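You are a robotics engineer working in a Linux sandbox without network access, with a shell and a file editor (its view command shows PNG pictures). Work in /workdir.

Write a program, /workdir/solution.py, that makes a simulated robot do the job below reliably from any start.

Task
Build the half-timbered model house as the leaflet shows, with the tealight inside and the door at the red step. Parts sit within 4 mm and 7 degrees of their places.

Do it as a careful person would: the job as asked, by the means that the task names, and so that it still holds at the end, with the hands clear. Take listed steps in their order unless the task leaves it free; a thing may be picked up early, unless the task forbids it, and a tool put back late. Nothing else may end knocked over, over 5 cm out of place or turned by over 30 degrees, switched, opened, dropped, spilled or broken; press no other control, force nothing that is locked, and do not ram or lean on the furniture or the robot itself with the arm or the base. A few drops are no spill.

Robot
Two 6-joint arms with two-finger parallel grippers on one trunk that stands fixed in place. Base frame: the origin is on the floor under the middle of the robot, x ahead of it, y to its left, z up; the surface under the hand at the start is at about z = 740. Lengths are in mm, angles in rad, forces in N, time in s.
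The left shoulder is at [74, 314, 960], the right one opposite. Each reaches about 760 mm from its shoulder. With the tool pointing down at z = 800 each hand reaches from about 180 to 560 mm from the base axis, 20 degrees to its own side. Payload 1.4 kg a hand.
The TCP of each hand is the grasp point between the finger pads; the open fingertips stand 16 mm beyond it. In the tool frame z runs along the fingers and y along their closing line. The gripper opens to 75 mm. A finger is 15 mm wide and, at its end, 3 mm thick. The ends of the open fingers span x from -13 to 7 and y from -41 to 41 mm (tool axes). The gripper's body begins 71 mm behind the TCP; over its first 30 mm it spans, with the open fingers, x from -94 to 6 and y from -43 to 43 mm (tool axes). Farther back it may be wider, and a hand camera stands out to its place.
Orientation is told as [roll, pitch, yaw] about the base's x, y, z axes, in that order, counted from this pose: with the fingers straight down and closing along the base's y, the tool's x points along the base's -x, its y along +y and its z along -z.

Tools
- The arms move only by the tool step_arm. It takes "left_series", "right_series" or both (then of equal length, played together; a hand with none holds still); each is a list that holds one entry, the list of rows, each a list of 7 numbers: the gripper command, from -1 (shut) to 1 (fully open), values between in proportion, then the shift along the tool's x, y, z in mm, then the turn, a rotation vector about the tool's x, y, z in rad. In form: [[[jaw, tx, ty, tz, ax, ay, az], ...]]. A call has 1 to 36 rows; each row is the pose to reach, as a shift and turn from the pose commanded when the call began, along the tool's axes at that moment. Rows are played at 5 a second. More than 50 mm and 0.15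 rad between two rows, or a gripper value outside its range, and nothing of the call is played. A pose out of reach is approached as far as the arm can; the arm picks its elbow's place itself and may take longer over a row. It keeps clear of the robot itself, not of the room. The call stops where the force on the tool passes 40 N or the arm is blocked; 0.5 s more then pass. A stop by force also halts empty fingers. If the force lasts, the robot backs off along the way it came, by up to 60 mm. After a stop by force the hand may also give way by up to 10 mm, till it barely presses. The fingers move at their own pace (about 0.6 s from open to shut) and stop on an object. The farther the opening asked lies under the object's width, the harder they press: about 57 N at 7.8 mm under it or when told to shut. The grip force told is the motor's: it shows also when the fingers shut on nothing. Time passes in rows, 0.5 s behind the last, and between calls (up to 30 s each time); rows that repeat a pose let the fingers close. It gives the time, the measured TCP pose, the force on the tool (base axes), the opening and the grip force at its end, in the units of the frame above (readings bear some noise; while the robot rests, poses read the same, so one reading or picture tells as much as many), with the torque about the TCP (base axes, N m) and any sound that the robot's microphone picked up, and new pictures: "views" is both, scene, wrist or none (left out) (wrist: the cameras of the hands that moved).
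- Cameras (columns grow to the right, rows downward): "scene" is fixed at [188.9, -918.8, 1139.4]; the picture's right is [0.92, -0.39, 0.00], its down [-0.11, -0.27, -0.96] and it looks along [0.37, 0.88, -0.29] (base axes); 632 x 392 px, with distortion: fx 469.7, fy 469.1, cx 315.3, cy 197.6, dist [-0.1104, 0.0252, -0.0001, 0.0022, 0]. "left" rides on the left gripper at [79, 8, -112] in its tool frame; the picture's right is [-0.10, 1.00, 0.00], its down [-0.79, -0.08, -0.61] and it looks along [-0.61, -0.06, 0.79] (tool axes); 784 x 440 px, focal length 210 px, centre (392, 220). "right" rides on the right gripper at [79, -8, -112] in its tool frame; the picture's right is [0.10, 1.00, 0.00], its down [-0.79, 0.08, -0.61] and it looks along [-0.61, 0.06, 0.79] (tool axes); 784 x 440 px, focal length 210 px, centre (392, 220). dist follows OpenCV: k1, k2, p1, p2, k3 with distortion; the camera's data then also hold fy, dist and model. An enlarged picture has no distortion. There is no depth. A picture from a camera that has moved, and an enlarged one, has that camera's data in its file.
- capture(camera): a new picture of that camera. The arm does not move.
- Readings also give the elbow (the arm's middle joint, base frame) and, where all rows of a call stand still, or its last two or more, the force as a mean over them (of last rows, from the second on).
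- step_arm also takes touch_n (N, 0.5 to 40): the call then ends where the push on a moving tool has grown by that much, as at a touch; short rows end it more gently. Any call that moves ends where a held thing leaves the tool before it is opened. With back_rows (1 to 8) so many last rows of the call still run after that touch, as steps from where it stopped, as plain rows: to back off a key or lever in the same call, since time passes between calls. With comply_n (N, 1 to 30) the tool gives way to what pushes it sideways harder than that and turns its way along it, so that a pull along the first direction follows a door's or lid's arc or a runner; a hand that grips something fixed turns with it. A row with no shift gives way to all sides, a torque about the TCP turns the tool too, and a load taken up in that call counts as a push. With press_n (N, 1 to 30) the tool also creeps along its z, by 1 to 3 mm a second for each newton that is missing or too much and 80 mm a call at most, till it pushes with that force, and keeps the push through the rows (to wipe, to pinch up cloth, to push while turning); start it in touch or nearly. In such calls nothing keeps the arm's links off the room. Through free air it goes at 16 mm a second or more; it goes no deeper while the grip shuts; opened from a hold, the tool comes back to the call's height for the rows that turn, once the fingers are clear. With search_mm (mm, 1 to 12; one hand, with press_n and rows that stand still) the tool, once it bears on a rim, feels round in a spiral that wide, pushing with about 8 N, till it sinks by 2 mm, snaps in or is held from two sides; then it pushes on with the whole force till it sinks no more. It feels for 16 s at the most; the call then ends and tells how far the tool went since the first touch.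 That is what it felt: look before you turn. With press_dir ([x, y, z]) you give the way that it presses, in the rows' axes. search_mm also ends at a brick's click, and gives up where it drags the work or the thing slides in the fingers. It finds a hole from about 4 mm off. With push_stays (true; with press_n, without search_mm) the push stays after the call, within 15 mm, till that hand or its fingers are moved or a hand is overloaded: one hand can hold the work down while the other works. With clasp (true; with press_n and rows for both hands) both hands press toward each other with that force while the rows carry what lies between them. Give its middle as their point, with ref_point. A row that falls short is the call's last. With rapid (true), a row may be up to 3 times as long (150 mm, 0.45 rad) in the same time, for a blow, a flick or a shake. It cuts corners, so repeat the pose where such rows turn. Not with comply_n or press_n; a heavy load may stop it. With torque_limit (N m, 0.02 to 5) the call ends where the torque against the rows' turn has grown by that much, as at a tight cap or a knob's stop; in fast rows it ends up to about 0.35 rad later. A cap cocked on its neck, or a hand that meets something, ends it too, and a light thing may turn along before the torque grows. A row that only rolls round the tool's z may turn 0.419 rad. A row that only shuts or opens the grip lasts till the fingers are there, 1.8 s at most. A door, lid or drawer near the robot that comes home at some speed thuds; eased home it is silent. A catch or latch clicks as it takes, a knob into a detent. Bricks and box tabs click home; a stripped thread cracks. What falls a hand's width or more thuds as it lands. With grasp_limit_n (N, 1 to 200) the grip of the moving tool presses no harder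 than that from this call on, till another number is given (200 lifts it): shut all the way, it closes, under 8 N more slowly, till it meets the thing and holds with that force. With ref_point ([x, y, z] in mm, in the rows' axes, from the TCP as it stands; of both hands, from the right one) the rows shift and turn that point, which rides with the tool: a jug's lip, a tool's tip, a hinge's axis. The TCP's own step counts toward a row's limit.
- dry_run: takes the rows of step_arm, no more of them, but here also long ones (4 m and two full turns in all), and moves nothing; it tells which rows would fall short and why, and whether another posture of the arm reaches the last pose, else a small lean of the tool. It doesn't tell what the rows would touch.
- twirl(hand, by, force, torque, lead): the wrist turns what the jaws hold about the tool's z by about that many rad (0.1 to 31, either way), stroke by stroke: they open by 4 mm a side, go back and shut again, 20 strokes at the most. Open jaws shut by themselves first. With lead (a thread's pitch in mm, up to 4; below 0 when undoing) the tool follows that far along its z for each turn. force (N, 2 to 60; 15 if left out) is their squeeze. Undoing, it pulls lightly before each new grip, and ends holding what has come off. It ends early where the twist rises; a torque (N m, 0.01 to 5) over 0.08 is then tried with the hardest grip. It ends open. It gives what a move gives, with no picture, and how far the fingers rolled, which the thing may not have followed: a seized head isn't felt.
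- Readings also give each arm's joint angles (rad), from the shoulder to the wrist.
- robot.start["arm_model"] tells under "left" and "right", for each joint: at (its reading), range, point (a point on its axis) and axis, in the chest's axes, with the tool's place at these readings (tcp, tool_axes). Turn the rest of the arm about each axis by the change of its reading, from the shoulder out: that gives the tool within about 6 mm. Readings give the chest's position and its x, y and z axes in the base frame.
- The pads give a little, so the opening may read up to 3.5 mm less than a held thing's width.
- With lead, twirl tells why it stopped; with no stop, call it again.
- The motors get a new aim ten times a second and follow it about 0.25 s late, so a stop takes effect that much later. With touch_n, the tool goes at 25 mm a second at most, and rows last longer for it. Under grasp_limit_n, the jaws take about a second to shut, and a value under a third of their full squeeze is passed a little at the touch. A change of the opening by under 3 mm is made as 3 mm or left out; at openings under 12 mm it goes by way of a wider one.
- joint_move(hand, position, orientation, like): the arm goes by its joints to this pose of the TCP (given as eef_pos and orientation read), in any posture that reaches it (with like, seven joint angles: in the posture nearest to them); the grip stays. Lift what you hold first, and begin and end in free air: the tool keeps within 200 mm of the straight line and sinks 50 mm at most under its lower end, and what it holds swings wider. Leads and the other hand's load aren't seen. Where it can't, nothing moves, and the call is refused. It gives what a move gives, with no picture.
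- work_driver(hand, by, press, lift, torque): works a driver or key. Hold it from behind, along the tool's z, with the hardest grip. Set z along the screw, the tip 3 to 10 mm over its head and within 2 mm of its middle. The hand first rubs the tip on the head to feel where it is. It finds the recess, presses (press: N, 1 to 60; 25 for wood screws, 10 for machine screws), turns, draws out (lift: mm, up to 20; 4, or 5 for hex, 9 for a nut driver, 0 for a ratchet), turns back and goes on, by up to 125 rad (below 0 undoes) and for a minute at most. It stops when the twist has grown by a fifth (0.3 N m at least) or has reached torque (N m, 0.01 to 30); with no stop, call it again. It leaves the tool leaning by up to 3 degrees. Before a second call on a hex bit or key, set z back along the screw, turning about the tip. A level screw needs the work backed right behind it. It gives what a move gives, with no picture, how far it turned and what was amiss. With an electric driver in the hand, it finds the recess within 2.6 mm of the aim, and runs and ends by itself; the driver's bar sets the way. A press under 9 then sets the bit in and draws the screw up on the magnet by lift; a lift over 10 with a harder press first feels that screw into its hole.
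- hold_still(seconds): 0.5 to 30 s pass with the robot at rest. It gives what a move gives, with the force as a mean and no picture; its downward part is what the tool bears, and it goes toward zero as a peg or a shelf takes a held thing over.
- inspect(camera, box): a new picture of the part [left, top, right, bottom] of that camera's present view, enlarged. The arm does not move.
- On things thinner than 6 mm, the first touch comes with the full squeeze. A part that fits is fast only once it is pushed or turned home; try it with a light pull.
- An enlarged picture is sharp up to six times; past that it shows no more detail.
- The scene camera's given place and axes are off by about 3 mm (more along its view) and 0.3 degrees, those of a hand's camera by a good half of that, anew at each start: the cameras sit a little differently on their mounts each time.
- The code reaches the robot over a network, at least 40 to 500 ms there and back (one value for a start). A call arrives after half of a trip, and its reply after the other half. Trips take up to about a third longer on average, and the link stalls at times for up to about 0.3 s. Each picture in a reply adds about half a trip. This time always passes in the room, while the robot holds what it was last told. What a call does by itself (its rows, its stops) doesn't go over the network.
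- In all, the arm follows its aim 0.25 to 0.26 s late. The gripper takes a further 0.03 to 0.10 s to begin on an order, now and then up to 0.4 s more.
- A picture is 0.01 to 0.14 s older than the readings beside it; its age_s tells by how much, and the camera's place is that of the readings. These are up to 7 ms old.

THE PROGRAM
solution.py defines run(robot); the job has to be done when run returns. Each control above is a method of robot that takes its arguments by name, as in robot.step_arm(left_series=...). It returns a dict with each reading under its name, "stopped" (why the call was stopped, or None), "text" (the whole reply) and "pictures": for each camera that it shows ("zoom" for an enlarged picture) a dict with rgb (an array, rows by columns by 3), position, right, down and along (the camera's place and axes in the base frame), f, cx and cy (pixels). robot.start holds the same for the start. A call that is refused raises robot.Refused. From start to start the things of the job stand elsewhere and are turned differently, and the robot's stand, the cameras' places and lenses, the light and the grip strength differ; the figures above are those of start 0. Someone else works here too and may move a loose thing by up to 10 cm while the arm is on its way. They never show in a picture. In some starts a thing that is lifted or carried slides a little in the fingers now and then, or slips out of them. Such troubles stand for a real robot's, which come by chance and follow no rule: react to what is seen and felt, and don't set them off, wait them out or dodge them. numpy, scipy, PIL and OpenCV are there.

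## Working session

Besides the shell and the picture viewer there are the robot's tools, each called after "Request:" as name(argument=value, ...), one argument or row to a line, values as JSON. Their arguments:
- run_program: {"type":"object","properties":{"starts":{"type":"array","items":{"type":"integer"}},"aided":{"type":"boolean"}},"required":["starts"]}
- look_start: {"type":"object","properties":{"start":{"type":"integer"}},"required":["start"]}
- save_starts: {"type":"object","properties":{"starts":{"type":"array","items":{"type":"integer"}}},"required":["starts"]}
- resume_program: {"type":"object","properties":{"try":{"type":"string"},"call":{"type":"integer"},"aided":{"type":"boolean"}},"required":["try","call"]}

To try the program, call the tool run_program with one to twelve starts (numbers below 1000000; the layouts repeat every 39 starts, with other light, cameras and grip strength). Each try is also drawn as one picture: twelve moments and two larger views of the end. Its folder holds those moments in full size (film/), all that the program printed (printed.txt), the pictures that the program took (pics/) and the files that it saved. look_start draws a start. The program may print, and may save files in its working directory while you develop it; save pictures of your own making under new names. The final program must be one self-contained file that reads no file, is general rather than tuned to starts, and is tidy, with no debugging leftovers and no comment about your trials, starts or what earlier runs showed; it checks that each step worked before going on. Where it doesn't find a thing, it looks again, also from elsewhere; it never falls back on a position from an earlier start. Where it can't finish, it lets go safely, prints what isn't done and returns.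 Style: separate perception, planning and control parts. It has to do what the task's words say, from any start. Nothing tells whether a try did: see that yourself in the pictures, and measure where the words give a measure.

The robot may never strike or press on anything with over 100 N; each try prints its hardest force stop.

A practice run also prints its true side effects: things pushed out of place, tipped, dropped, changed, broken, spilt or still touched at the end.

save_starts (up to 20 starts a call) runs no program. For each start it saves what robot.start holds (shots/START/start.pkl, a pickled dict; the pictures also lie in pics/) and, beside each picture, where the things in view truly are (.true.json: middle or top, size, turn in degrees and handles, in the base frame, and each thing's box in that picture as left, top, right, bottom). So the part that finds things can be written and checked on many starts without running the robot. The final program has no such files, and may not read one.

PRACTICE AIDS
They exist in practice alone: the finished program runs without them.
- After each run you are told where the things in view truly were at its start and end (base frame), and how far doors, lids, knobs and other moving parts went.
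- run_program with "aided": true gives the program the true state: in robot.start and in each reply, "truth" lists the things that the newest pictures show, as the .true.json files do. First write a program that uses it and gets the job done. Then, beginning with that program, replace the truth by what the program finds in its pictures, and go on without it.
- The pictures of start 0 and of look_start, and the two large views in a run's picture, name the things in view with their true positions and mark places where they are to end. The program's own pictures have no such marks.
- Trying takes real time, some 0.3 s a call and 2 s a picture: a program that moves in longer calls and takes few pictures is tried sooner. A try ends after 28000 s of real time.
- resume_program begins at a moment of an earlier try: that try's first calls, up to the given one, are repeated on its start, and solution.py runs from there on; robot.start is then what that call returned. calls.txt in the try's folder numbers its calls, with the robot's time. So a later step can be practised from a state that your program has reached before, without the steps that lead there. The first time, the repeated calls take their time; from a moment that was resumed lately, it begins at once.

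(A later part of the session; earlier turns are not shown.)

```bash
cd /workdir; cat src/00_head.py src/10_geometry.py src/20_parts.py
```

```text
"""Builds the half-timbered model house with two camera-guided arms."""

import os

os.environ.setdefault("OPENBLAS_NUM_THREADS", "1")

import contextlib
import functools
import itertools

import cv2
import numpy as np
from scipy.optimize import linear_sum_assignment
from scipy.sparse.csgraph import dijkstra
from scipy.spatial.transform import Rotation

# ======================================================================
# Geometry: poses are 4 x 4 matrices, lengths mm, angles rad
# ======================================================================

DEG = np.pi / 180
UP = np.array([0.0, 0.0, 1.0])


def rot_about(axis, angle):
    i, j = (axis + 1) % 3, (axis + 2) % 3
    out = np.zeros(np.shape(angle) + (3, 3))
    out[..., axis, axis] = 1
    out[..., i, i] = out[..., j, j] = np.cos(angle)
    out[..., j, i] = np.sin(angle)
    out[..., i, j] = -out[..., j, i]
    return out


rot_x, rot_y, rot_z = (functools.partial(rot_about, axis) for axis in range(3))


def rot_exp(vector):
    return cv2.Rodrigues(np.array(vector, float))[0]


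def rot_log(matrix):
    return Rotation.from_matrix(matrix).as_rotvec()


def pose(position=(0, 0, 0), rotation=np.eye(3)):
    """One pose, or a stack of them; most functions here take either."""
    out = np.zeros(np.broadcast_shapes(np.shape(position)[:-1], rotation.shape[:-2]) + (4, 4))
    out[..., :3, :3], out[..., :3, 3], out[..., 3, 3] = rotation, position, 1
    return out


def flat_pose(x, y, z, yaw):
    return pose((x, y, z), rot_z(yaw))


def inverse(t):
    back = np.swapaxes(t[..., :3, :3], -1, -2)
    return pose(-(back @ t[..., :3, 3:])[..., 0], back)


def apply(t, points):
    moved = np.asarray(points, float) @ np.swapaxes(t[..., :3, :3], -1, -2)
    return moved + (t[..., None, :3, 3] if np.ndim(points) > 1 else t[..., :3, 3])


def shifted(t, offset):
    return pose(t[..., :3, 3] + offset, t[..., :3, :3])


def turned_about(t, point, rotation):
    return pose(point, rotation) @ shifted(t, -np.asarray(point))


def twist_pose(twist):
    """The pose of a small motion given as shift and rotation vector."""
    return pose(twist[:3], rot_exp(twist[3:]))


def pose_twist(t):
    return np.r_[t[:3, 3], rot_log(t[:3, :3])]


def blend(a, b, share):
    turn = rot_exp(share * rot_log(a[:3, :3].T @ b[:3, :3]))
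    return pose(a[:3, 3] + share * (b[:3, 3] - a[:3, 3]), a[:3, :3] @ turn)


def gap(a, b):
    """Distance and angle between two poses."""
    cos = (np.trace(a[:3, :3].T @ b[:3, :3]) - 1) / 2
    return np.linalg.norm(a[:3, 3] - b[:3, 3]), np.arccos(np.clip(cos, -1, 1))


def skew(v):
    return np.array([[0, -v[2], v[1]], [v[2], 0, -v[0]], [-v[1], v[0], 0]])


def adjoint(t):
    """Takes a twist in the frame t to the frame that t is given in."""
    out = np.zeros((6, 6))
    out[:3, :3] = out[3:, 3:] = t[:3, :3]
    out[:3, 3:] = skew(t[:3, 3]) @ t[:3, :3]
    return out


def yaw_of(t):
    return np.arctan2(t[1, 0] - t[0, 1], t[0, 0] + t[1, 1])


def wrap(angle, period=2 * np.pi):
    return (angle + period / 2) % period - period / 2


def unit(v):
    return v / np.maximum(np.linalg.norm(v, axis=-1, keepdims=True), 1e-12)


def spread(*deviations):
    """A diagonal covariance."""
    return np.diag(np.square(np.hstack(deviations).astype(float)))


class Solid:
    """A convex body spanned between two outlines with equally many corners."""

    def __init__(self, lower, upper, colour):
        n = len(lower)
        self.corners = np.vstack([lower, upper]).astype(float)
        self.colour = colour
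        faces = [list(range(n)), list(range(n, 2 * n))]
        faces += [[i, (i + 1) % n, n + (i + 1) % n, n + i] for i in range(n)]
        middle = self.corners.mean(0)
        planes, self.faces = [], faces
        for face in faces:
            ring = self.corners[face] - self.corners[face].mean(0)
            normal = unit(np.cross(ring, np.roll(ring, -1, 0)).sum(0))
            normal *= np.sign(normal @ (self.corners[face].mean(0) - middle))
            planes.append(np.r_[normal, (self.corners[face] @ normal).max()])
        self.planes = np.array(planes)
        self.edges = []  # two corners and the two faces that meet there
        for i in range(n):
            j = (i + 1) % n
            self.edges += [(i, j, 0, 2 + i), (n + i, n + j, 1, 2 + i), (j, n + j, 2 + i, 2 + j)]


def prism(outline, low, high, colour, axis=2):
    """An outline in the other two axes, drawn out along one axis."""
    outline = np.array(outline, float)
    return Solid(np.insert(outline, axis, low, 1), np.insert(outline, axis, high, 1), colour)


def rectangle(x0, x1, y0, y1):
    return [(x0, y0), (x1, y0), (x1, y1), (x0, y1)]


def circle(radius, x=0.0, y=0.0, sides=16):
    angles = np.arange(sides) * 2 * np.pi / sides
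    radius = radius * (1 + (np.pi / sides) ** 2 / 3)
    return np.c_[x + radius * np.cos(angles), y + radius * np.sin(angles)]


def block(x0, x1, y0, y1, z0, z1, colour):
    return prism(rectangle(x0, x1, y0, y1), z0, z1, colour)


def taper(lower, upper, z0, z1, colour):
    return Solid(np.insert(np.array(lower, float), 2, z0, 1),
                 np.insert(np.array(upper, float), 2, z1, 1), colour)


class Shape:
    """A union of solids, with points along the edges that a camera can see on it."""

    def __init__(self, solids, round_about_z=False):
        self.solids, self.round_about_z = solids, round_about_z
        self.planes = np.vstack([s.planes for s in solids])
        counts = [len(s.planes) for s in solids]
        self.first = np.r_[0, np.cumsum(counts)[:-1]]
        self.colours = np.array([s.colour for s in solids])
        self.corners = np.vstack([s.corners for s in solids])
        self.low, self.high = self.corners.min(0), self.corners.max(0)
        self.middle = (self.low + self.high) / 2
        self.radius = np.linalg.norm(self.corners - self.middle, axis=1).max()

    def depths(self, points):
        """How far each point lies outside each solid (a lower bound; below 0 inside)."""
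        heights = points @ self.planes[:, :3].T - self.planes[:, 3]
        return np.maximum.reduceat(heights, self.first, axis=1)

    def cast(self, origin, rays):
        """Where rays first meet the shape, in ray lengths, and the colour there."""
        slope = (rays @ self.planes[:, :3].T).astype(np.float32)
        slope[np.abs(slope) < 1e-9] = 1e-9
        reach = (self.planes[:, 3] - self.planes[:, :3] @ origin).astype(np.float32) / slope
        enter = np.maximum.reduceat(np.where(slope < 0, reach, -np.inf), self.first, axis=1)
        leave = np.minimum.reduceat(np.where(slope > 0, reach, np.inf), self.first, axis=1)
        enter[(enter > leave) | (enter < 0)] = np.inf
        nearest = enter.argmin(1)
        return enter[np.arange(len(rays)), nearest], self.colours[nearest]

    def outline(self):
        """Edge points: place, direction, the normals beside them and the length that each stands for."""
        rows = []
        for solid in self.solids:
            for a, b, left, right in solid.edges:
                span = solid.corners[b] - solid.corners[a]
                length = np.linalg.norm(span)
                if length < 0.5:
                    continue
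                count = max(1, int(length / 0.8))
                points = solid.corners[a] + np.outer((np.arange(count) + 0.5) / count, span)
                same = np.r_[span / length, solid.planes[left, :3], solid.planes[right, :3], length / count]
                rows.append(np.c_[points, np.tile(same, (count, 1))])
        rows = np.vstack(rows)
        across = np.cross(rows[:, 3:6], rows[:, 6:9])
        buried = np.ones(len(rows), bool)
        for angle in (np.arange(8) + 0.5) * np.pi / 4:
            probe = rows[:, :3] + 0.2 * (np.cos(angle) * rows[:, 6:9] + np.sin(angle) * across)
            buried &= self.depths(probe).min(1) < 0
        rows = rows[~buried]
        _, single = np.unique(np.round(rows[:, :3] / 0.25 + 0.137), axis=0, return_index=True)
        return rows[np.sort(single)]

    def probes(self):
        """Points along the edges, close enough together to find where two shapes meet."""
        points = [np.linspace(s.corners[a], s.corners[b], int(np.linalg.norm(s.corners[a] - s.corners[b]) / 7) + 2)
                  for s in self.solids for a, b, _, _ in s.edges]
        points = np.unique(np.round(np.vstack(points), 1), axis=0)
        return points[self.depths(points).min(1) > -0.5]

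    def skin(self):
        """Points strewn over the surface: place, normal, colour and the area that each stands for."""
        rng, rows = np.random.default_rng(0), []
        for solid in self.solids:
            for face, plane in zip(solid.faces, solid.planes):
                first, *rest = solid.corners[face]
                for b, c in zip(rest, rest[1:]):
                    area = np.linalg.norm(np.cross(b - first, c - first)) / 2
                    count = int(area / 25) + 1
                    points = rng.dirichlet([1, 1, 1], count) @ np.array([first, b, c])
                    rows.append(np.c_[points, np.tile(np.r_[plane[:3], solid.colour, area / count], (count, 1))])
        rows = np.vstack(rows)
        return rows[self.depths(rows[:, :3] + 0.005 * rows[:, 3:6]).min(1) > 0]

    def cover(self):
        """A few points that stand for the whole surface."""
        points = np.vstack([self.corners, self.probes, self.skin[:, :3]])
        return points[np.unique(np.floor(points / 16), axis=0, return_index=True)[1]]


class Group:
    """Shapes that are taken as one rigid body, each with its pose in the group's frame."""

    def __init__(self, members):
        self.members = members
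        self.round_about_z = all(shape.round_about_z for shape, _ in members)
        self.corners = np.vstack([apply(place, shape.corners) for shape, place in members])

    def posed(self, place):
        return [(shape, place @ inner) for shape, inner in self.members]

    def gather(self, name, vectors):
        """The members' rows of this name in the group's frame; the last column tells the member."""
        blocks = []
        for number, (shape, place) in enumerate(self.members):
            rows = getattr(shape, name).copy()
            for k in range(0, 3 * vectors + 3, 3):
                rows[:, k:k + 3] = rows[:, k:k + 3] @ place[:3, :3].T
            rows[:, :3] += place[:3, 3]
            blocks.append(np.c_[rows, np.full(len(rows), number)])
        return np.vstack(blocks)

    def outline(self):
        return self.gather("outline", 3)

    def skin(self):
        return self.gather("skin", 1)
# ======================================================================
# The kit: what each part looks like, where it can be held, where it goes
# ======================================================================

COLOURS = {
    "unknown": (0, 0, 0), "hand": (30, 30, 30), "table": (70, 86, 64), "wood": (150, 115, 76),
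    "stone": (82, 77, 71), "red": (108, 40, 31), "brass": (110, 78, 20), "dark": (14, 11, 9),
    "timber": (52, 37, 29), "plaster": (135, 130, 118), "brick": (104, 62, 45),
    "green": (40, 80, 55), "blue": (38, 67, 117), "yellow": (157, 137, 71),
}
(UNKNOWN, HAND, TABLE, WOOD, STONE, RED, BRASS, DARK, TIMBER, PLASTER, BRICK, GREEN, BLUE,
 YELLOW) = range(len(COLOURS))

TABLE_Z = 740.0
BOARD_Z = 24.0
FRAME_Z = BOARD_Z + 78.0
GABLE_Z = FRAME_Z + 15.0
RIDGE_Z = GABLE_Z + 66.0
CHIMNEY_Z = RIDGE_Z + 22.0
SOCKETS = [(x, y) for x in (-75, 0, 75) for y in (-45, 45)]
ROOT_HALF = np.sqrt(0.5)


class Kind:
    """A kind of thing.

    A hold is a pad point, the closing direction, the width and a cost. A shove is the point where
    a fingertip goes, the way that it pushes and the height of the wall that it meets (0: it lies on top).
    """

    def __init__(self, name, solids, hull=None, turns=1, holds=(), depth=0.0, stand=0.0, weight=0.2, shoves=()):
        self.name, self.weight, self.shoves = name, weight, shoves
        self.shape = Shape(solids, round_about_z=turns > 4)
        self.hull = self.shape if hull is None else Shape(hull)
        self.turns = [flat_pose(0, 0, 0, 2 * np.pi * k / turns) for k in range(turns)]
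        self.holds = holds
        self.depth = depth  # how far it is guided, along its own z, on the way into its place
        self.stand = stand  # height of its origin over the table when it stands upright


def bar(a, b, width):
    """The outline of a strip between two points."""
    a, b = np.array(a, float), np.array(b, float)
    side = unit(np.array([a[1] - b[1], b[0] - a[0]])) * width / 2
    return [a - side, b - side, b + side, a + side]


def shoves_around(half_x, half_y, along_x, along_y, floor, wall):
    """Shoves against the four walls of a rectangle."""
    return [each for s in (-1, 1) for each in
            [((x, s * half_y, floor), -s * np.pi / 2, wall) for x in along_x]
            + [((s * half_x, y, floor), (s + 1) * np.pi / 2, wall) for y in along_y]]


def shoves_on_top(points):
    return [(point, heading, 0) for point in points for heading in np.arange(12) * np.pi / 6]


def plinth_kind():
    hull = [block(-104.5, 104.5, -74.6, 74.6, 0, 12, STONE), block(-88, 88, -58, 58, 12, BOARD_Z, WOOD),
            block(-59.8, -15.2, -72.8, -58, 12, 20.5, RED)]
    outer, inner = circle(22.8, sides=14), circle(20, sides=14)
    ring = [prism([outer[k - 1], outer[k], inner[k], inner[k - 1]], BOARD_Z, 27.3, BRASS) for k in range(14)]
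    holes = [block(x - 6.45, x + 6.45, y - 6.45, y + 6.45, BOARD_Z - 0.3, BOARD_Z + 0.02, DARK)
             for x, y in SOCKETS]
    shoves = [(point, heading + askew, wall) for askew in (-0.2, 0.2)
              for point, heading, wall in shoves_around(88, 58, (-73, -40, 0, 40, 73), (-43, 0, 43), 12, 12)
              if not (point[1] == -58 and -70 < point[0] < -5)]
    return Kind("plinth", hull + ring + holes, hull + [prism(circle(23.1, sides=8), BOARD_Z, 28, BRASS)],
                weight=12.0, shoves=shoves)


def tealight_kind():
    body = prism(circle(19, sides=32), 0, 18.2, PLASTER)
    flame = [taper(circle(2.9, sides=10), circle(3.9, sides=10), 18.2, 22.5, BRASS),
             taper(circle(3.9, sides=10), circle(1.1, sides=10), 22.5, 32.5, BRASS)]
    hull = [prism(circle(18.8, sides=12), 0, 18.2, PLASTER), block(-3.5, 3.5, -3.5, 3.5, 18.2, 33, BRASS)]
    holds = [((0, 0, z), angle, 38, cost) for angle in np.arange(12) * np.pi / 12
             for z, cost in ((16.0, 0.0), (19.0, 0.6))]
    shoves = [((-19 * np.cos(angle), -19 * np.sin(angle), 2), angle, 16) for angle in np.arange(12) * np.pi / 6]
    return Kind("tealight", [body] + flame, hull, 12, holds, 3.0, shoves=shoves)


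def post_kind(name, peg, corner):
    if corner:
        body = [(-10, 6, -10, 6), (6, 10, -10, -3.6), (-10, -3.6, 6, 10), (3.6, 10, 3.6, 10)]
    else:
        body = [(-6, 6, -3.6, 3.6), (-10, 10, 3.6, 10), (-10, 10, -10, -3.6)]
    tenon = block(-5.8, 5.8, -5.8, 5.8, -11, 0, TIMBER)
    top = 78 + peg
    solids = [block(*sides, 0, 78, TIMBER) for sides in body] + [
        tenon, prism(circle(3.9, sides=12), 78, top - 2, WOOD),
        taper(circle(3.9, sides=12), circle(2.7, sides=12), top - 2, top, WOOD)]
    hull = [block(-10, 10, -10, 10, 0, 78, TIMBER), tenon, prism(circle(4, sides=6), 78, top, WOOD)]
    holds = [((0, 0, z), angle, 20, cost) for angle in (0, np.pi / 2) for z, cost in ((60, 0.0), (68, 0.2))]
    return Kind(name, solids, hull, 1 if corner else 2, holds, 11.0, 11.0)


def panel_kind(name, half, ground, prints):
    solids = [block(-half, half, -2.98, 2.98, 0, 77, WOOD), block(0.02 - half, half - 0.02, -3, 3, 0.02, 76.98, ground)]
    solids += [prism(outline, -3.01 - 0.01 * k, 3.01 + 0.01 * k, colour, 1)
               for k, (outline, colour) in enumerate(prints)]
    holds = [((x, 0, z), np.pi / 2, 6, abs(x) / 40 + cost) for x in (0, -8, 8, -15, 15)
             for z, cost in ((62, 0.0), (69, 0.4))]
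    return Kind(name, solids, [block(-half, half, -3, 3, 0, 77, ground)], 2, holds, 78.0)


def braces(half):
    return [(bar((-half * side, 2.5), (half * side, 74.5), 6.8), TIMBER) for side in (-1, 1)]


def frame_kind():
    beams = [block(-85, 85, 35, 55, 0, 14.8, TIMBER), block(-85, 85, -55, -35, 0, 14.8, TIMBER)]
    beams += [block(x - 10, x + 10, -35, 35, 0, 14.8, TIMBER) for x in (-75, 0, 75)]
    holes = [prism(circle(4.75, x, y, 12), 14.5, 14.82, DARK) for x, y in SOCKETS]
    holds = [((0, y, z), 0, 20, abs(y) / 20 + cost) for y in (0, -12, 12) for z, cost in ((11.5, 0.0), (14.5, 0.6))]
    shoves = shoves_around(85, 55, (-65, 0, 65), (-35, 35), 2, 13) + shoves_around(-65, -35, (-37, 37), (0,), 2, 13)
    return Kind("timber frame", beams + holes, beams, 2, holds, 25.0, weight=0.7, shoves=shoves)


def gable_kind():
    beam = block(-10, 10, -80, 80, 0, 12, TIMBER)
    wall = prism([(-70, 12), (70, 12), (16, 66), (-16, 66)], -4, 4, PLASTER, 0)
    extras, prints = [], [rectangle(-3.6, 3.6, 12, 65.98), rectangle(-40, 40, 34, 39.8)]
    for s in (-1, 1):
        extras.append(prism([(7.7 * s, 66), (16 * s, 66), (7.7 * s, 74.1)], -4, 4, TIMBER, 0))
        extras.append(prism([(70.7 * s, 12), (80 * s, 12), (76.3 * s, 17.6)], -6, 6, TIMBER, 0))
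        prints.append([(60.3 * s, 12), (69.9 * s, 12), (15.9 * s, 65.98), (6.3 * s, 65.98)])
    prints = [prism(outline, -4.02, 4.02, TIMBER, 0) for outline in prints]
    holds = [((0, y, z), 0, 8, cost) for y, z, cost in ((0, 50, 0.0), (0, 58, 0.3), (-20, 48, 0.9), (20, 48, 0.9))]
    shoves = shoves_around(10, 0, (), (-74, 74), 2, 16)
    return Kind("gable", [beam, wall] + extras + prints, [beam, wall] + extras, 2, holds, 10.0, weight=0.45, shoves=shoves)


def ridge_kind():
    hull = [block(-100, 100, -6.9, 6.9, 0, 22, TIMBER),
            taper(rectangle(-69, 69, -6.8, 6.8), rectangle(-70.4, 70.4, -6.8, 6.8), -6, 0, TIMBER),
            block(-3.8, 3.8, -3.8, 3.8, 22, 31.7, WOOD)]
    holds = [((0, 0, z), np.pi / 2, 13.8, cost) for z, cost in ((12, 0.0), (17, 0.3))]
    holds += [((x, 0, 15), np.pi / 2, 13.8, 1.6) for x in (-30, 30)]
    holds += [((0, 0, z), 0, 7.6, cost) for z, cost in ((32.5, 1.2), (34.5, 1.6))]
    return Kind("ridge beam", hull, hull, 2, holds, 8.1, 6.0, 0.45, shoves_around(0, 6.9, (-85, -50, 50, 85), (), -4, 26))


def roof_kind():
    def at(x, up, back=0.0):
        """A point of the dormer, up its front and back from it."""
        return x, -25.6 + ROOT_HALF * (up + back), 6 + ROOT_HALF * (up - back)

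    def pane(half, low, high, proud, colour):
        outline = rectangle(-half, half, low, high)
        return Solid([at(*p, -proud) for p in outline], [at(*p, 0.2) for p in outline], colour)

    front = [(-13.1, 29.5), (13.1, 29.5), (0, 41.6)]
    hull = [block(-100, 100, -42.95, 42.95, 0, 6, RED),
            prism([at(0, 0)[1:], at(0, 29.5)[1:], at(0, 29.5, 29.5)[1:]], -13.1, 13.1, PLASTER, 0),
            Solid([at(*p, 0.05) for p in front], [at(*p, p[1]) for p in front], RED)]
    hull += [block(x - 4, x + 4, -26, 26, -5, 0, WOOD) for x in (-65.5, 65.5)]
    prints = [Solid([at(*p) for p in front], [at(*p, 0.05) for p in front], PLASTER),
              pane(7.8, 7.7, 27.4, 0.02, TIMBER), pane(6.0, 9.5, 25.6, 0.04, YELLOW)]
    holds = [((0, -4.7, z), 0, 26.2, cost) for z, cost in ((16.5, 0.0), (19, 0.4), (21, 1.0))]
    shoves = shoves_around(100, 43, (-85, -50, 50, 85), (0,), -3, 9)
    shoves += shoves_on_top([(x, y, 6) for x in (-60, 60) for y in (-18, 18)])
    return Kind("roof half", hull + prints, hull, 1, holds, 7.5, 5.0, 0.7, shoves)


def chimney_kind():
    solids = [block(-11.8, 11.8, -11.8, 11.8, 0, 34.5, BRICK), block(-13.7, 13.7, -13.7, 13.7, 34.5, 37.5, STONE)]
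    holds = [((-aside * np.sin(angle), aside * np.cos(angle), z), angle, 27.4, cost) for angle in (0, np.pi / 2)
             for aside, z, cost in ((0, 31, 0.0), (0, 36, 0.3), (-9, 37, 1.0), (9, 37, 1.0))]
    return Kind("chimney", solids, solids, 4, holds, 9.7, shoves=shoves_around(12, 12, (-8, 8), (-8, 8), 2, 34))


PLINTH, TEALIGHT, FRAME = plinth_kind(), tealight_kind(), frame_kind()
GABLE, RIDGE, ROOF, CHIMNEY = gable_kind(), ridge_kind(), roof_kind(), chimney_kind()
CORNER_POST, WALL_POST = post_kind("corner post", 25, True), post_kind("wall post", 13, False)
PLASTER_PANEL = panel_kind("plaster panel", 30.9, PLASTER,
                           braces(28.5) + [(rectangle(-30.85, 30.85, 35.4, 41.6), TIMBER)])
BRICK_PANEL = panel_kind("brick panel", 38.45, BRICK, braces(36))
DOOR_PANEL = panel_kind("door panel", 30.9, PLASTER,
                        [(rectangle(-21, 21, 0.1, 66.7), TIMBER), (rectangle(-18, 18, 0.1, 63.4), GREEN)])
WINDOW_PANEL = panel_kind("window panel", 30.9, PLASTER,
                          [(rectangle(-24.7, 24.7, 25.5, 64), BLUE), (rectangle(-12.5, 12.5, 28.5, 61.5), YELLOW),
                           (rectangle(-30.85, 30.85, 20.5, 25.5), TIMBER)])
POST_RACK = Kind("post rack", [block(-75, 75, -48, 48, 0, 16.7, WOOD)])
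PANEL_RACK = Kind("panel rack", [block(-100, 100, -61, 61, 0, 16.7, WOOD)])
RACK_DEPTH = 13.0
LOPSIDED = (PLINTH, ROOF, POST_RACK)  # these look nearly the same when turned half round
TABLE_TOP = Shape([block(-3000, 3000, -3000, 3000, TABLE_Z - 30, TABLE_Z, TABLE)])

RACKED = {
    POST_RACK: [(kind, flat_pose(x, y, 17, yaw * DEG)) for kind, x, y, yaw in (
        (CORNER_POST, -52, 26, 0), (CORNER_POST, 0, 26, -90), (CORNER_POST, 52, 26, 0),
        (CORNER_POST, -52, -26, -90), (WALL_POST, 0, -26, 0), (WALL_POST, 52, -26, -90))],
    PANEL_RACK: [(kind, pose((x, y, 4))) for kind, x, y in (
        (DOOR_PANEL, -54, -46), (WINDOW_PANEL, 54, -46), (PLASTER_PANEL, -54, 0),
        (PLASTER_PANEL, 54, 0), (BRICK_PANEL, -54, 46), (BRICK_PANEL, 54, 46))],
}


def roof_seat(yaw):
    """A roof half lies on the gables' slopes with its eave against their stops."""
    eave = pose((0, -70.3, GABLE_Z + 11.7), rot_x(45 * DEG))
    return flat_pose(0, 0, 0, yaw) @ eave @ pose((0, 42.95, 0))


# The parts that a part rests on, and the points on them that decide where it goes.
CARRIERS = {
    GABLE: (FRAME, [(x, y, 15) for x, y in SOCKETS]),
    RIDGE: (GABLE, [(0, 0, 66)]),
    ROOF: (GABLE, [(0, 0, 45)]),
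    CHIMNEY: (RIDGE, [(-4, 0, 28), (4, 0, 28)]),
}
ENTRY_SHIFTS = {ROOF: (0.0, 2.2)}  # where the way in lies beside the place itself

# The leaflet's steps: the parts of each, with their places on the plinth.
LEAFLET = [
    [(TEALIGHT, pose((0, 0, BOARD_Z)))],
    [(CORNER_POST, flat_pose(x, y, BOARD_Z, yaw * DEG))
     for x, y, yaw in ((-75, -45, 0), (75, -45, 90), (75, 45, 180), (-75, 45, -90))],
    [(WALL_POST, pose((0, y, BOARD_Z))) for y in (-45, 45)],
    [(PLASTER_PANEL, pose((x, 45, BOARD_Z))) for x in (-37.5, 37.5)],
    [(BRICK_PANEL, flat_pose(x, 0, BOARD_Z, 90 * DEG)) for x in (-75, 75)],
    [(WINDOW_PANEL, pose((37.5, -45, BOARD_Z))), (DOOR_PANEL, pose((-37.5, -45, BOARD_Z)))],
    [(FRAME, pose((0, 0, FRAME_Z)))],
    [(GABLE, pose((x, 0, GABLE_Z))) for x in (-75, 75)],
    [(RIDGE, pose((0, 0, RIDGE_Z)))],
    [(ROOF, roof_seat(yaw)) for yaw in (0, np.pi)],
    [(CHIMNEY, pose((0, 0, CHIMNEY_Z)))],
]
```

```bash
cd /workdir; cat src/25_arm.py src/30_vision.py
```

```text
# ======================================================================
# The robot: kinematics and bodies. Side is +1 for the right arm, -1 for the left
# ======================================================================

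JOINT_LOW = np.array([-1.7, -0.9, 0.44, -1.52, 0.3, -2.04])
JOINT_HIGH = np.array([1.7, 1.9, 2.7, 1.52, 2.84, 2.04])
UPPER_ARM, FOREARM, ELBOW_SET, WRIST, WRIST_SKEW = 264.0, 245.0, 60.0, 73.5, 0.0058
TCP = np.array([44.0, 0.0, 166.8])
FINGERS_DOWN = np.diag([-1.0, 1.0, -1.0])
PAD = 8.0  # from the TCP to the middle of the part of the fingers that grips
FULL_OPENING = 75.0


def arm_base(side):
    return np.array([60.0, -300.0 * side, 960.0])


def chain(q, side):
    """A point on each joint's axis, the axes, and the tool's pose."""
    turn = rot_z(side * q[..., 0])
    points, axes = [arm_base(side) + 0 * turn[..., 0]], [side * turn[..., 2]]
    point = points[0] + 20 * turn[..., 0]
    for angle, link in ((q[..., 1], (0, 0, UPPER_ARM)), (q[..., 2], (-ELBOW_SET, 0, FOREARM)),
                        (q[..., 3] + WRIST_SKEW, (0, 0, WRIST))):
        points.append(point)
        axes.append(turn[..., 1])
        turn = turn @ rot_y(angle)
        point = point + turn @ link
    axes.append(side * turn[..., 0])
    turn = turn @ rot_x(side * (q[..., 4] - np.pi / 2))
    axes.append(side * turn[..., 2])
    turn = turn @ rot_z(side * q[..., 5])
    return np.stack(points + [point, point], -2), np.stack(axes, -2), pose(point + turn @ TCP, turn)


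def forward(q, side):
    return chain(q, side)[2]


def tool_jacobian(q, side):
    """Speed and spin of the TCP for each joint, in the base's axes."""
    points, axes, tool = chain(q, side)
    return np.vstack([np.cross(axes, tool[:3, 3] - points).T, axes.T])


def joints_for(tools, side):
    """Joint angles for tool poses; a pose out of reach gets a straight elbow."""
    turn = tools[..., :3, :3]
    centre = tools[..., :3, 3] - turn @ TCP - arm_base(side)
    swing = np.arctan2(centre[..., 1], centre[..., 0])
    cos, sin = np.cos(swing)[..., None], np.sin(swing)[..., None]
    outward = cos * turn[..., 0, :] + sin * turn[..., 1, :]
    across = cos * turn[..., 1, :] - sin * turn[..., 0, :]
    pitch = np.arctan2(outward[..., 2], turn[..., 2, 2]) % (2 * np.pi)
    cos, sin = np.cos(pitch), np.sin(pitch)
    first = cos[..., None] * outward - sin[..., None] * turn[..., 2, :]
    tilt = np.arcsin(np.clip(-across[..., 2], -1, 1))
    roll = np.arctan2(-first[..., 1], first[..., 0])
    out = np.hypot(centre[..., 0], centre[..., 1]) - 20 - WRIST * sin
    up = centre[..., 2] - WRIST * cos
    lower = np.hypot(FOREARM, ELBOW_SET)
    bend_cos = (out ** 2 + up ** 2 - UPPER_ARM ** 2 - lower ** 2) / (2 * UPPER_ARM * lower)
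    bend = np.arccos(np.clip(bend_cos, -1, 1))
    shoulder = np.arctan2(out, up) - np.arctan2(lower * np.sin(bend), UPPER_ARM + lower * np.cos(bend))
    elbow = bend + np.arctan2(ELBOW_SET, FOREARM)
    return np.stack([side * swing, shoulder, elbow, pitch - shoulder - elbow - WRIST_SKEW,
                     side * tilt + np.pi / 2, side * roll], -1)


def joint_room(q):
    """How far the joints stay from the limits that they work well within (below 0: beyond)."""
    return np.minimum(q - JOINT_LOW, JOINT_HIGH - q).min(-1)


def finger_shape(sign, grow=0.0):
    sections = [(16 + grow, -7, 7, 3), (0, -17, 7.5, 6.5), (-27, -41, 9, 13), (-48, -76, 10, 21), (-62, -96, 10, 25)]
    outlines = [rectangle(x0 - grow, x1 + grow, -sign * grow, sign * (thick + grow)) for _, x0, x1, thick in sections]
    return Shape([taper(outlines[k + 1], outlines[k], sections[k + 1][0], sections[k][0], HAND)
                  for k in range(len(sections) - 1)])


FINGERS = {sign: finger_shape(sign) for sign in (-1, 1)}
FINGER_SHADES = {sign: finger_shape(sign, 1.5) for sign in (-1, 1)}
PALM = Shape([block(-96, 10, -48, 48, -92, -62, HAND), prism(circle(30, -44, 0, 8), -167, -92, HAND),
              block(-92, -68, -25, 25, -122, -92, HAND)])
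CAMERA_MOUNT = Shape([block(72, 102, -23, 23, -138, -106, HAND), block(-20, 72, -15, 15, -133, -117, HAND)])
LINK_BALL = Shape([prism(circle(45, sides=8), -45, 45, HAND)])
STAND = Shape([block(-100, 166, -435, 435, 795, 850, HAND)])


def hand_bodies(opening, fingers=FINGERS):
    """The hand's shapes with their poses in the tool's frame; the fingers come first."""
    return [(fingers[s], pose((0, s * opening / 2, 0))) for s in (-1, 1)] + [(PALM, np.eye(4)), (CAMERA_MOUNT, np.eye(4))]


def link_balls(points):
    """Centres of balls that cover the arm between its joints, from the shoulder to the wrist."""
    shares = np.r_[np.arange(0, 2, 0.2), 2, 2.5, 3]
    return np.maximum(1 - np.abs(shares[:, None] - np.arange(4)), 0) @ points[..., 1:5, :]
# ======================================================================
# Perception: fitting a known shape to the edges in a picture
# ======================================================================

LOG_COLOURS = np.log(np.array(list(COLOURS.values()), float) + 10)


class Picture:
    """A pinhole picture; pixel coordinates count from the middle of the first pixel."""

    def __init__(self, data):
        self.rgb = np.ascontiguousarray(data["rgb"])
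        self.f = float(data["f"])
        self.centre = np.array([data["cx"], data["cy"]]) - 0.5
        self.size = np.array(self.rgb.shape[1::-1])
        axes = np.c_[data["right"], data["down"], data["along"]]
        self.told = pose(data["position"], Rotation.from_matrix(axes).as_matrix())
        self.light = cv2.GaussianBlur(self.rgb.astype(np.float32) + 10, (0, 0), 0.7)
        self.logs = np.log(self.light)

    def project(self, points):
        return self.f * points[..., :2] / np.maximum(points[..., 2:], 1e-3) + self.centre

    def rays(self, pixels):
        return np.c_[(pixels - self.centre) / self.f, np.ones(len(pixels))]

    def shows(self, pixels, margin=3):
        u, v = pixels[..., 0], pixels[..., 1]
        return (u > margin) & (v > margin) & (u < self.size[0] - 1 - margin) & (v < self.size[1] - 1 - margin)


def sample(image, pixels):
    grid = np.ascontiguousarray(pixels, np.float32)
    return cv2.remap(image, grid, None, cv2.INTER_LINEAR, borderMode=cv2.BORDER_REPLICATE)


def cast_scene(scene, rays):
    """Depth and colour along camera rays, for shapes posed in the camera's frame."""
    depth = np.full(len(rays), np.inf)
    colour = np.full(len(rays), UNKNOWN)
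    ways = unit(rays)
    for shape, place in scene:
        middle = apply(place, shape.middle)
        near = np.flatnonzero(middle @ middle - np.maximum(ways @ middle, 0) ** 2 < shape.radius ** 2)
        if len(near):
            reach, hit = shape.cast(inverse(place)[:3, 3], rays[near] @ place[:3, :3])
            first = reach < depth[near]
            depth[near[first]], colour[near[first]] = reach[first], hit[first]
    return depth, colour


class Edges:
    """The edge points of a group that a picture should show, and what it shows beside them."""

    def __init__(self, picture, group, place, others, count=500):
        rows = group.outline
        sight = rows[:, :3] - inverse(place)[:3, 3]
        left, right = (sight * rows[:, 6:9]).sum(1) < 0, (sight * rows[:, 9:12]).sum(1) < 0
        sharp = (rows[:, 6:9] * rows[:, 9:12]).sum(1) < 0.85
        points = apply(place, rows[:, :3])
        keep = np.where(sharp, left | right, left ^ right) & (points[:, 2] > 25)
        keep &= picture.shows(picture.project(points))
        rows, points = rows[keep], points[keep]
        pixels = picture.project(points)
        along = picture.project(points + rows[:, 3:6] @ place[:3, :3].T * 0.1) - pixels
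        lengths = np.linalg.norm(along, axis=1) * 10 * rows[:, 12]
        self.pitch = max(3.0, lengths.sum() / (2 * count))
        keep = np.diff(np.floor(np.r_[0, np.cumsum(lengths)] / self.pitch)) > 0
        rows, points, pixels, along = rows[keep], points[keep], pixels[keep], unit(along[keep])
        normals = np.c_[-along[:, 1], along[:, 0]]

        beside = np.vstack([pixels, pixels - 1.5 * normals, pixels + 1.5 * normals])
        depth, colour = cast_scene(group.posed(place) + others, picture.rays(beside))
        depth, colour = depth.reshape(3, -1), colour.reshape(3, -1)
        bend = np.abs(points[:, 2] / depth[1] + points[:, 2] / depth[2] - 2) * picture.f
        keep = (depth[0] > points[:, 2] - 0.4) & ((colour[1] != colour[2]) | (bend > 0.3))
        keep &= (colour[1:] != HAND).all(0)

        self.picture = picture
        self.rows, self.pixels, self.normals = rows[keep], pixels[keep], normals[keep]
        self.colours = colour[1:, keep]
        self.contrast = LOG_COLOURS[self.colours[1]] - LOG_COLOURS[self.colours[0]]
        self.contrast[(self.colours == UNKNOWN).any(0)] = 0
        points = points[keep]
        self.gradient = picture.f / points[:, 2:] * np.c_[
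            self.normals, -(self.normals * points[:, :2]).sum(1) / points[:, 2]] @ place[:3, :3]
        self.jacobian = np.c_[self.gradient, np.cross(self.rows[:, :3], self.gradient)]
        self.jacobian[:, 5] *= not group.round_about_z
        self.trust = np.clip(np.linalg.norm(self.contrast, axis=1) / 0.6, 0.35, 1.0)

    def evidence(self, reach, near=False):
        """How much the picture looks like each edge, from -reach to reach pixels across it."""
        steps = np.arange(-reach - 2, reach + 3)
        line = self.pixels[:, None] + steps[:, None] * self.normals[:, None]
        along = np.c_[self.normals[:, 1], -self.normals[:, 0]][:, None]
        profile = sum(sample(self.picture.light, line + k * along) for k in (-2.4, -1.2, 0, 1.2, 2.4))
        # A logarithm draws an edge toward its dark side, so an edge that is near gets one fixed scale.
        profile = profile / profile[:, reach - 2:reach + 7].mean(1, keepdims=True) if near else np.log(profile)
        change = profile[:, 2:] - profile[:, :-2]
        change = (change[:, :-2] + 2 * change[:, 1:-1] + change[:, 2:]) / 3

        # Shade changes brightness but not hue, so the two are judged apart.
        bright = change.mean(2)
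        hue = change - bright[..., None]
        want_bright = self.contrast.mean(1)
        want_hue = self.contrast - want_bright[:, None]
        hue_size = np.linalg.norm(want_hue, axis=1)[:, None]
        hue_match = np.einsum("nkc,nc->nk", hue, unit(want_hue))
        sure = np.clip(np.abs(want_bright) / 0.6, 0, 1)[:, None]
        signed = bright * np.sign(want_bright)[:, None]
        strength = np.maximum(signed, -signed * (1 - sure))
        by_hue = np.clip(hue_size / 0.25, 0, 1)
        strength = np.maximum(strength * (1 - 0.6 * by_hue) + 2.5 * by_hue * hue_match, 0)
        strength *= self.picture.shows(line[:, 2:-2], 1)
        return strength


def find_peaks(strength, most=4):
    """The strongest local maxima of each row: sub-pixel offsets from its middle, and merits."""
    a, b, c = strength[:, :-2], strength[:, 1:-1], strength[:, 2:]
    height = np.where((b > a) & (b >= c), b, 0)
    order = np.argsort(-height, axis=1)[:, :most]
    a, b, c, height = (np.take_along_axis(v, order, 1) for v in (a, b, c, height))
    offset = order + 1 - strength.shape[1] // 2 + 0.5 * (a - c) / np.minimum(a - 2 * b + c, -1e-6)
    merit = height ** 2 / (height ** 2 + 0.07 ** 2) * np.sqrt(height / (height[:, :1] + 1e-6))
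    return np.where(height > 0, offset, 1e3), merit


def search_twist(edges, covariance, mean, rng):
    """The small motion that lays the most edges on the picture's, by a narrowing random search."""
    root = np.linalg.cholesky(covariance + 1e-12 * np.eye(6))
    sway = np.linalg.norm(edges.jacobian @ root, axis=1)
    reach = int(np.clip(3 * np.percentile(sway, 90) + 4, 6, 90))
    strength = edges.evidence(reach)
    crest = strength >= cv2.dilate(strength, np.ones((1, 5), np.uint8))
    merit = np.where(crest, strength ** 2 / (strength ** 2 + 0.1 ** 2), 0) * edges.trust[:, None]
    pick = np.arange(0, len(merit), max(1, len(merit) // 220))
    merit, effect, start = merit[pick], edges.jacobian[pick] @ root, edges.jacobian[pick] @ mean
    sizes, axes = np.linalg.eigh(effect.T @ effect / len(pick))
    steps = np.arange(merit.shape[1])
    tries = rng.normal(size=(2500, 6)) * 1.15
    tries[0] = 0
    blur = max(1.2, np.median(sway) / 3.5)
    while True:
        field = np.zeros((len(merit), len(steps) + 2))
        for k in range(-int(2.5 * blur), int(2.5 * blur) + 1):
            moved = merit[:, np.clip(steps + k, 0, len(steps) - 1)]
            field[:, 1:-1] = np.maximum(field[:, 1:-1], moved * np.exp(-0.5 * (k / blur) ** 2))
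        for _ in range(2):
            at = np.clip(np.rint(tries @ effect.T + start).astype(int) + reach + 1, 0, len(steps) + 1)
            score = field[np.arange(len(pick)), at].mean(1) - 0.004 * (tries ** 2).sum(1)
            best = tries[np.argsort(-score)[:60]]
            jitter = np.minimum(0.6 * blur / np.sqrt(np.maximum(sizes, 1e-9)), 0.45)
            tries = np.vstack([best, np.repeat(best, 14, 0) + rng.normal(size=(840, 6)) * jitter @ axes.T])
        if blur <= 1.2:
            return mean + root @ best[0]
        blur = max(1.2, blur / 1.8)


class Fit:
    """A shape's pose in the camera's frame, with what the edges alone tell of it."""

    def __init__(self, place, edges=None, information=None, pull=None, quality=0.0):
        self.place, self.edges, self.quality = place, edges, quality
        self.information, self.pull = information, pull  # for a twist in the shape's frame
        self.count = 0 if edges is None else len(edges.pixels)


def fit_edges(picture, group, guess, covariance, others, start=None):
    """Refines a guessed pose in the camera's frame, where the others may hide parts of the group."""
    rng = np.random.default_rng(0)
    prior = np.linalg.inv(covariance + np.diag([1e-6] * 3 + [1e-10] * 3))
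    place = guess if start is None else start

    for stage in range(2 if start is None else 0):
        edges = Edges(picture, group, place, others)
        if len(edges.pixels) < 12:
            return Fit(guess)
        room = covariance
        if stage:
            room = np.linalg.inv(prior + edges.jacobian.T @ edges.jacobian / len(edges.pixels) / 12)
        place = place @ twist_pose(search_twist(edges, room, np.zeros(6), rng))

    for widths in ((2.5, 1.8, 1.3), (1.3, 1.0, 0.8), (0.8, 0.8, 0.8)):
        edges = Edges(picture, group, place, others)
        if len(edges.pixels) < 12:
            return Fit(guess)
        offsets, merits = find_peaks(edges.evidence(7, True))
        drift = pose_twist(inverse(guess) @ place)
        twist = np.zeros(6)
        for width in widths:
            miss = offsets - (edges.jacobian @ twist)[:, None]
            odds = merits * np.exp(-0.5 * (miss / width) ** 2)
            share = odds / (odds.sum(1, keepdims=True) + 0.12)
            weight = edges.trust * min(1.0, edges.pitch / 12) / max(0.5, width * 0.6) ** 2
            information = edges.jacobian.T @ (edges.jacobian * (weight * share.sum(1))[:, None])
            pull = edges.jacobian.T @ (weight * (share * offsets).sum(1))
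            twist = np.linalg.solve(information + prior, pull - prior @ drift)
        place = place @ twist_pose(twist)
    edges.miss, edges.match = (share * miss).sum(1) / (share.sum(1) + 1e-9), share.sum(1)
    edges.found = (merits * np.exp(-0.5 * (miss / 1.2) ** 2)).max(1)
    quality = float(edges.found @ edges.trust / edges.trust.sum())
    return Fit(place, edges, information, pull - information @ twist, quality)
```

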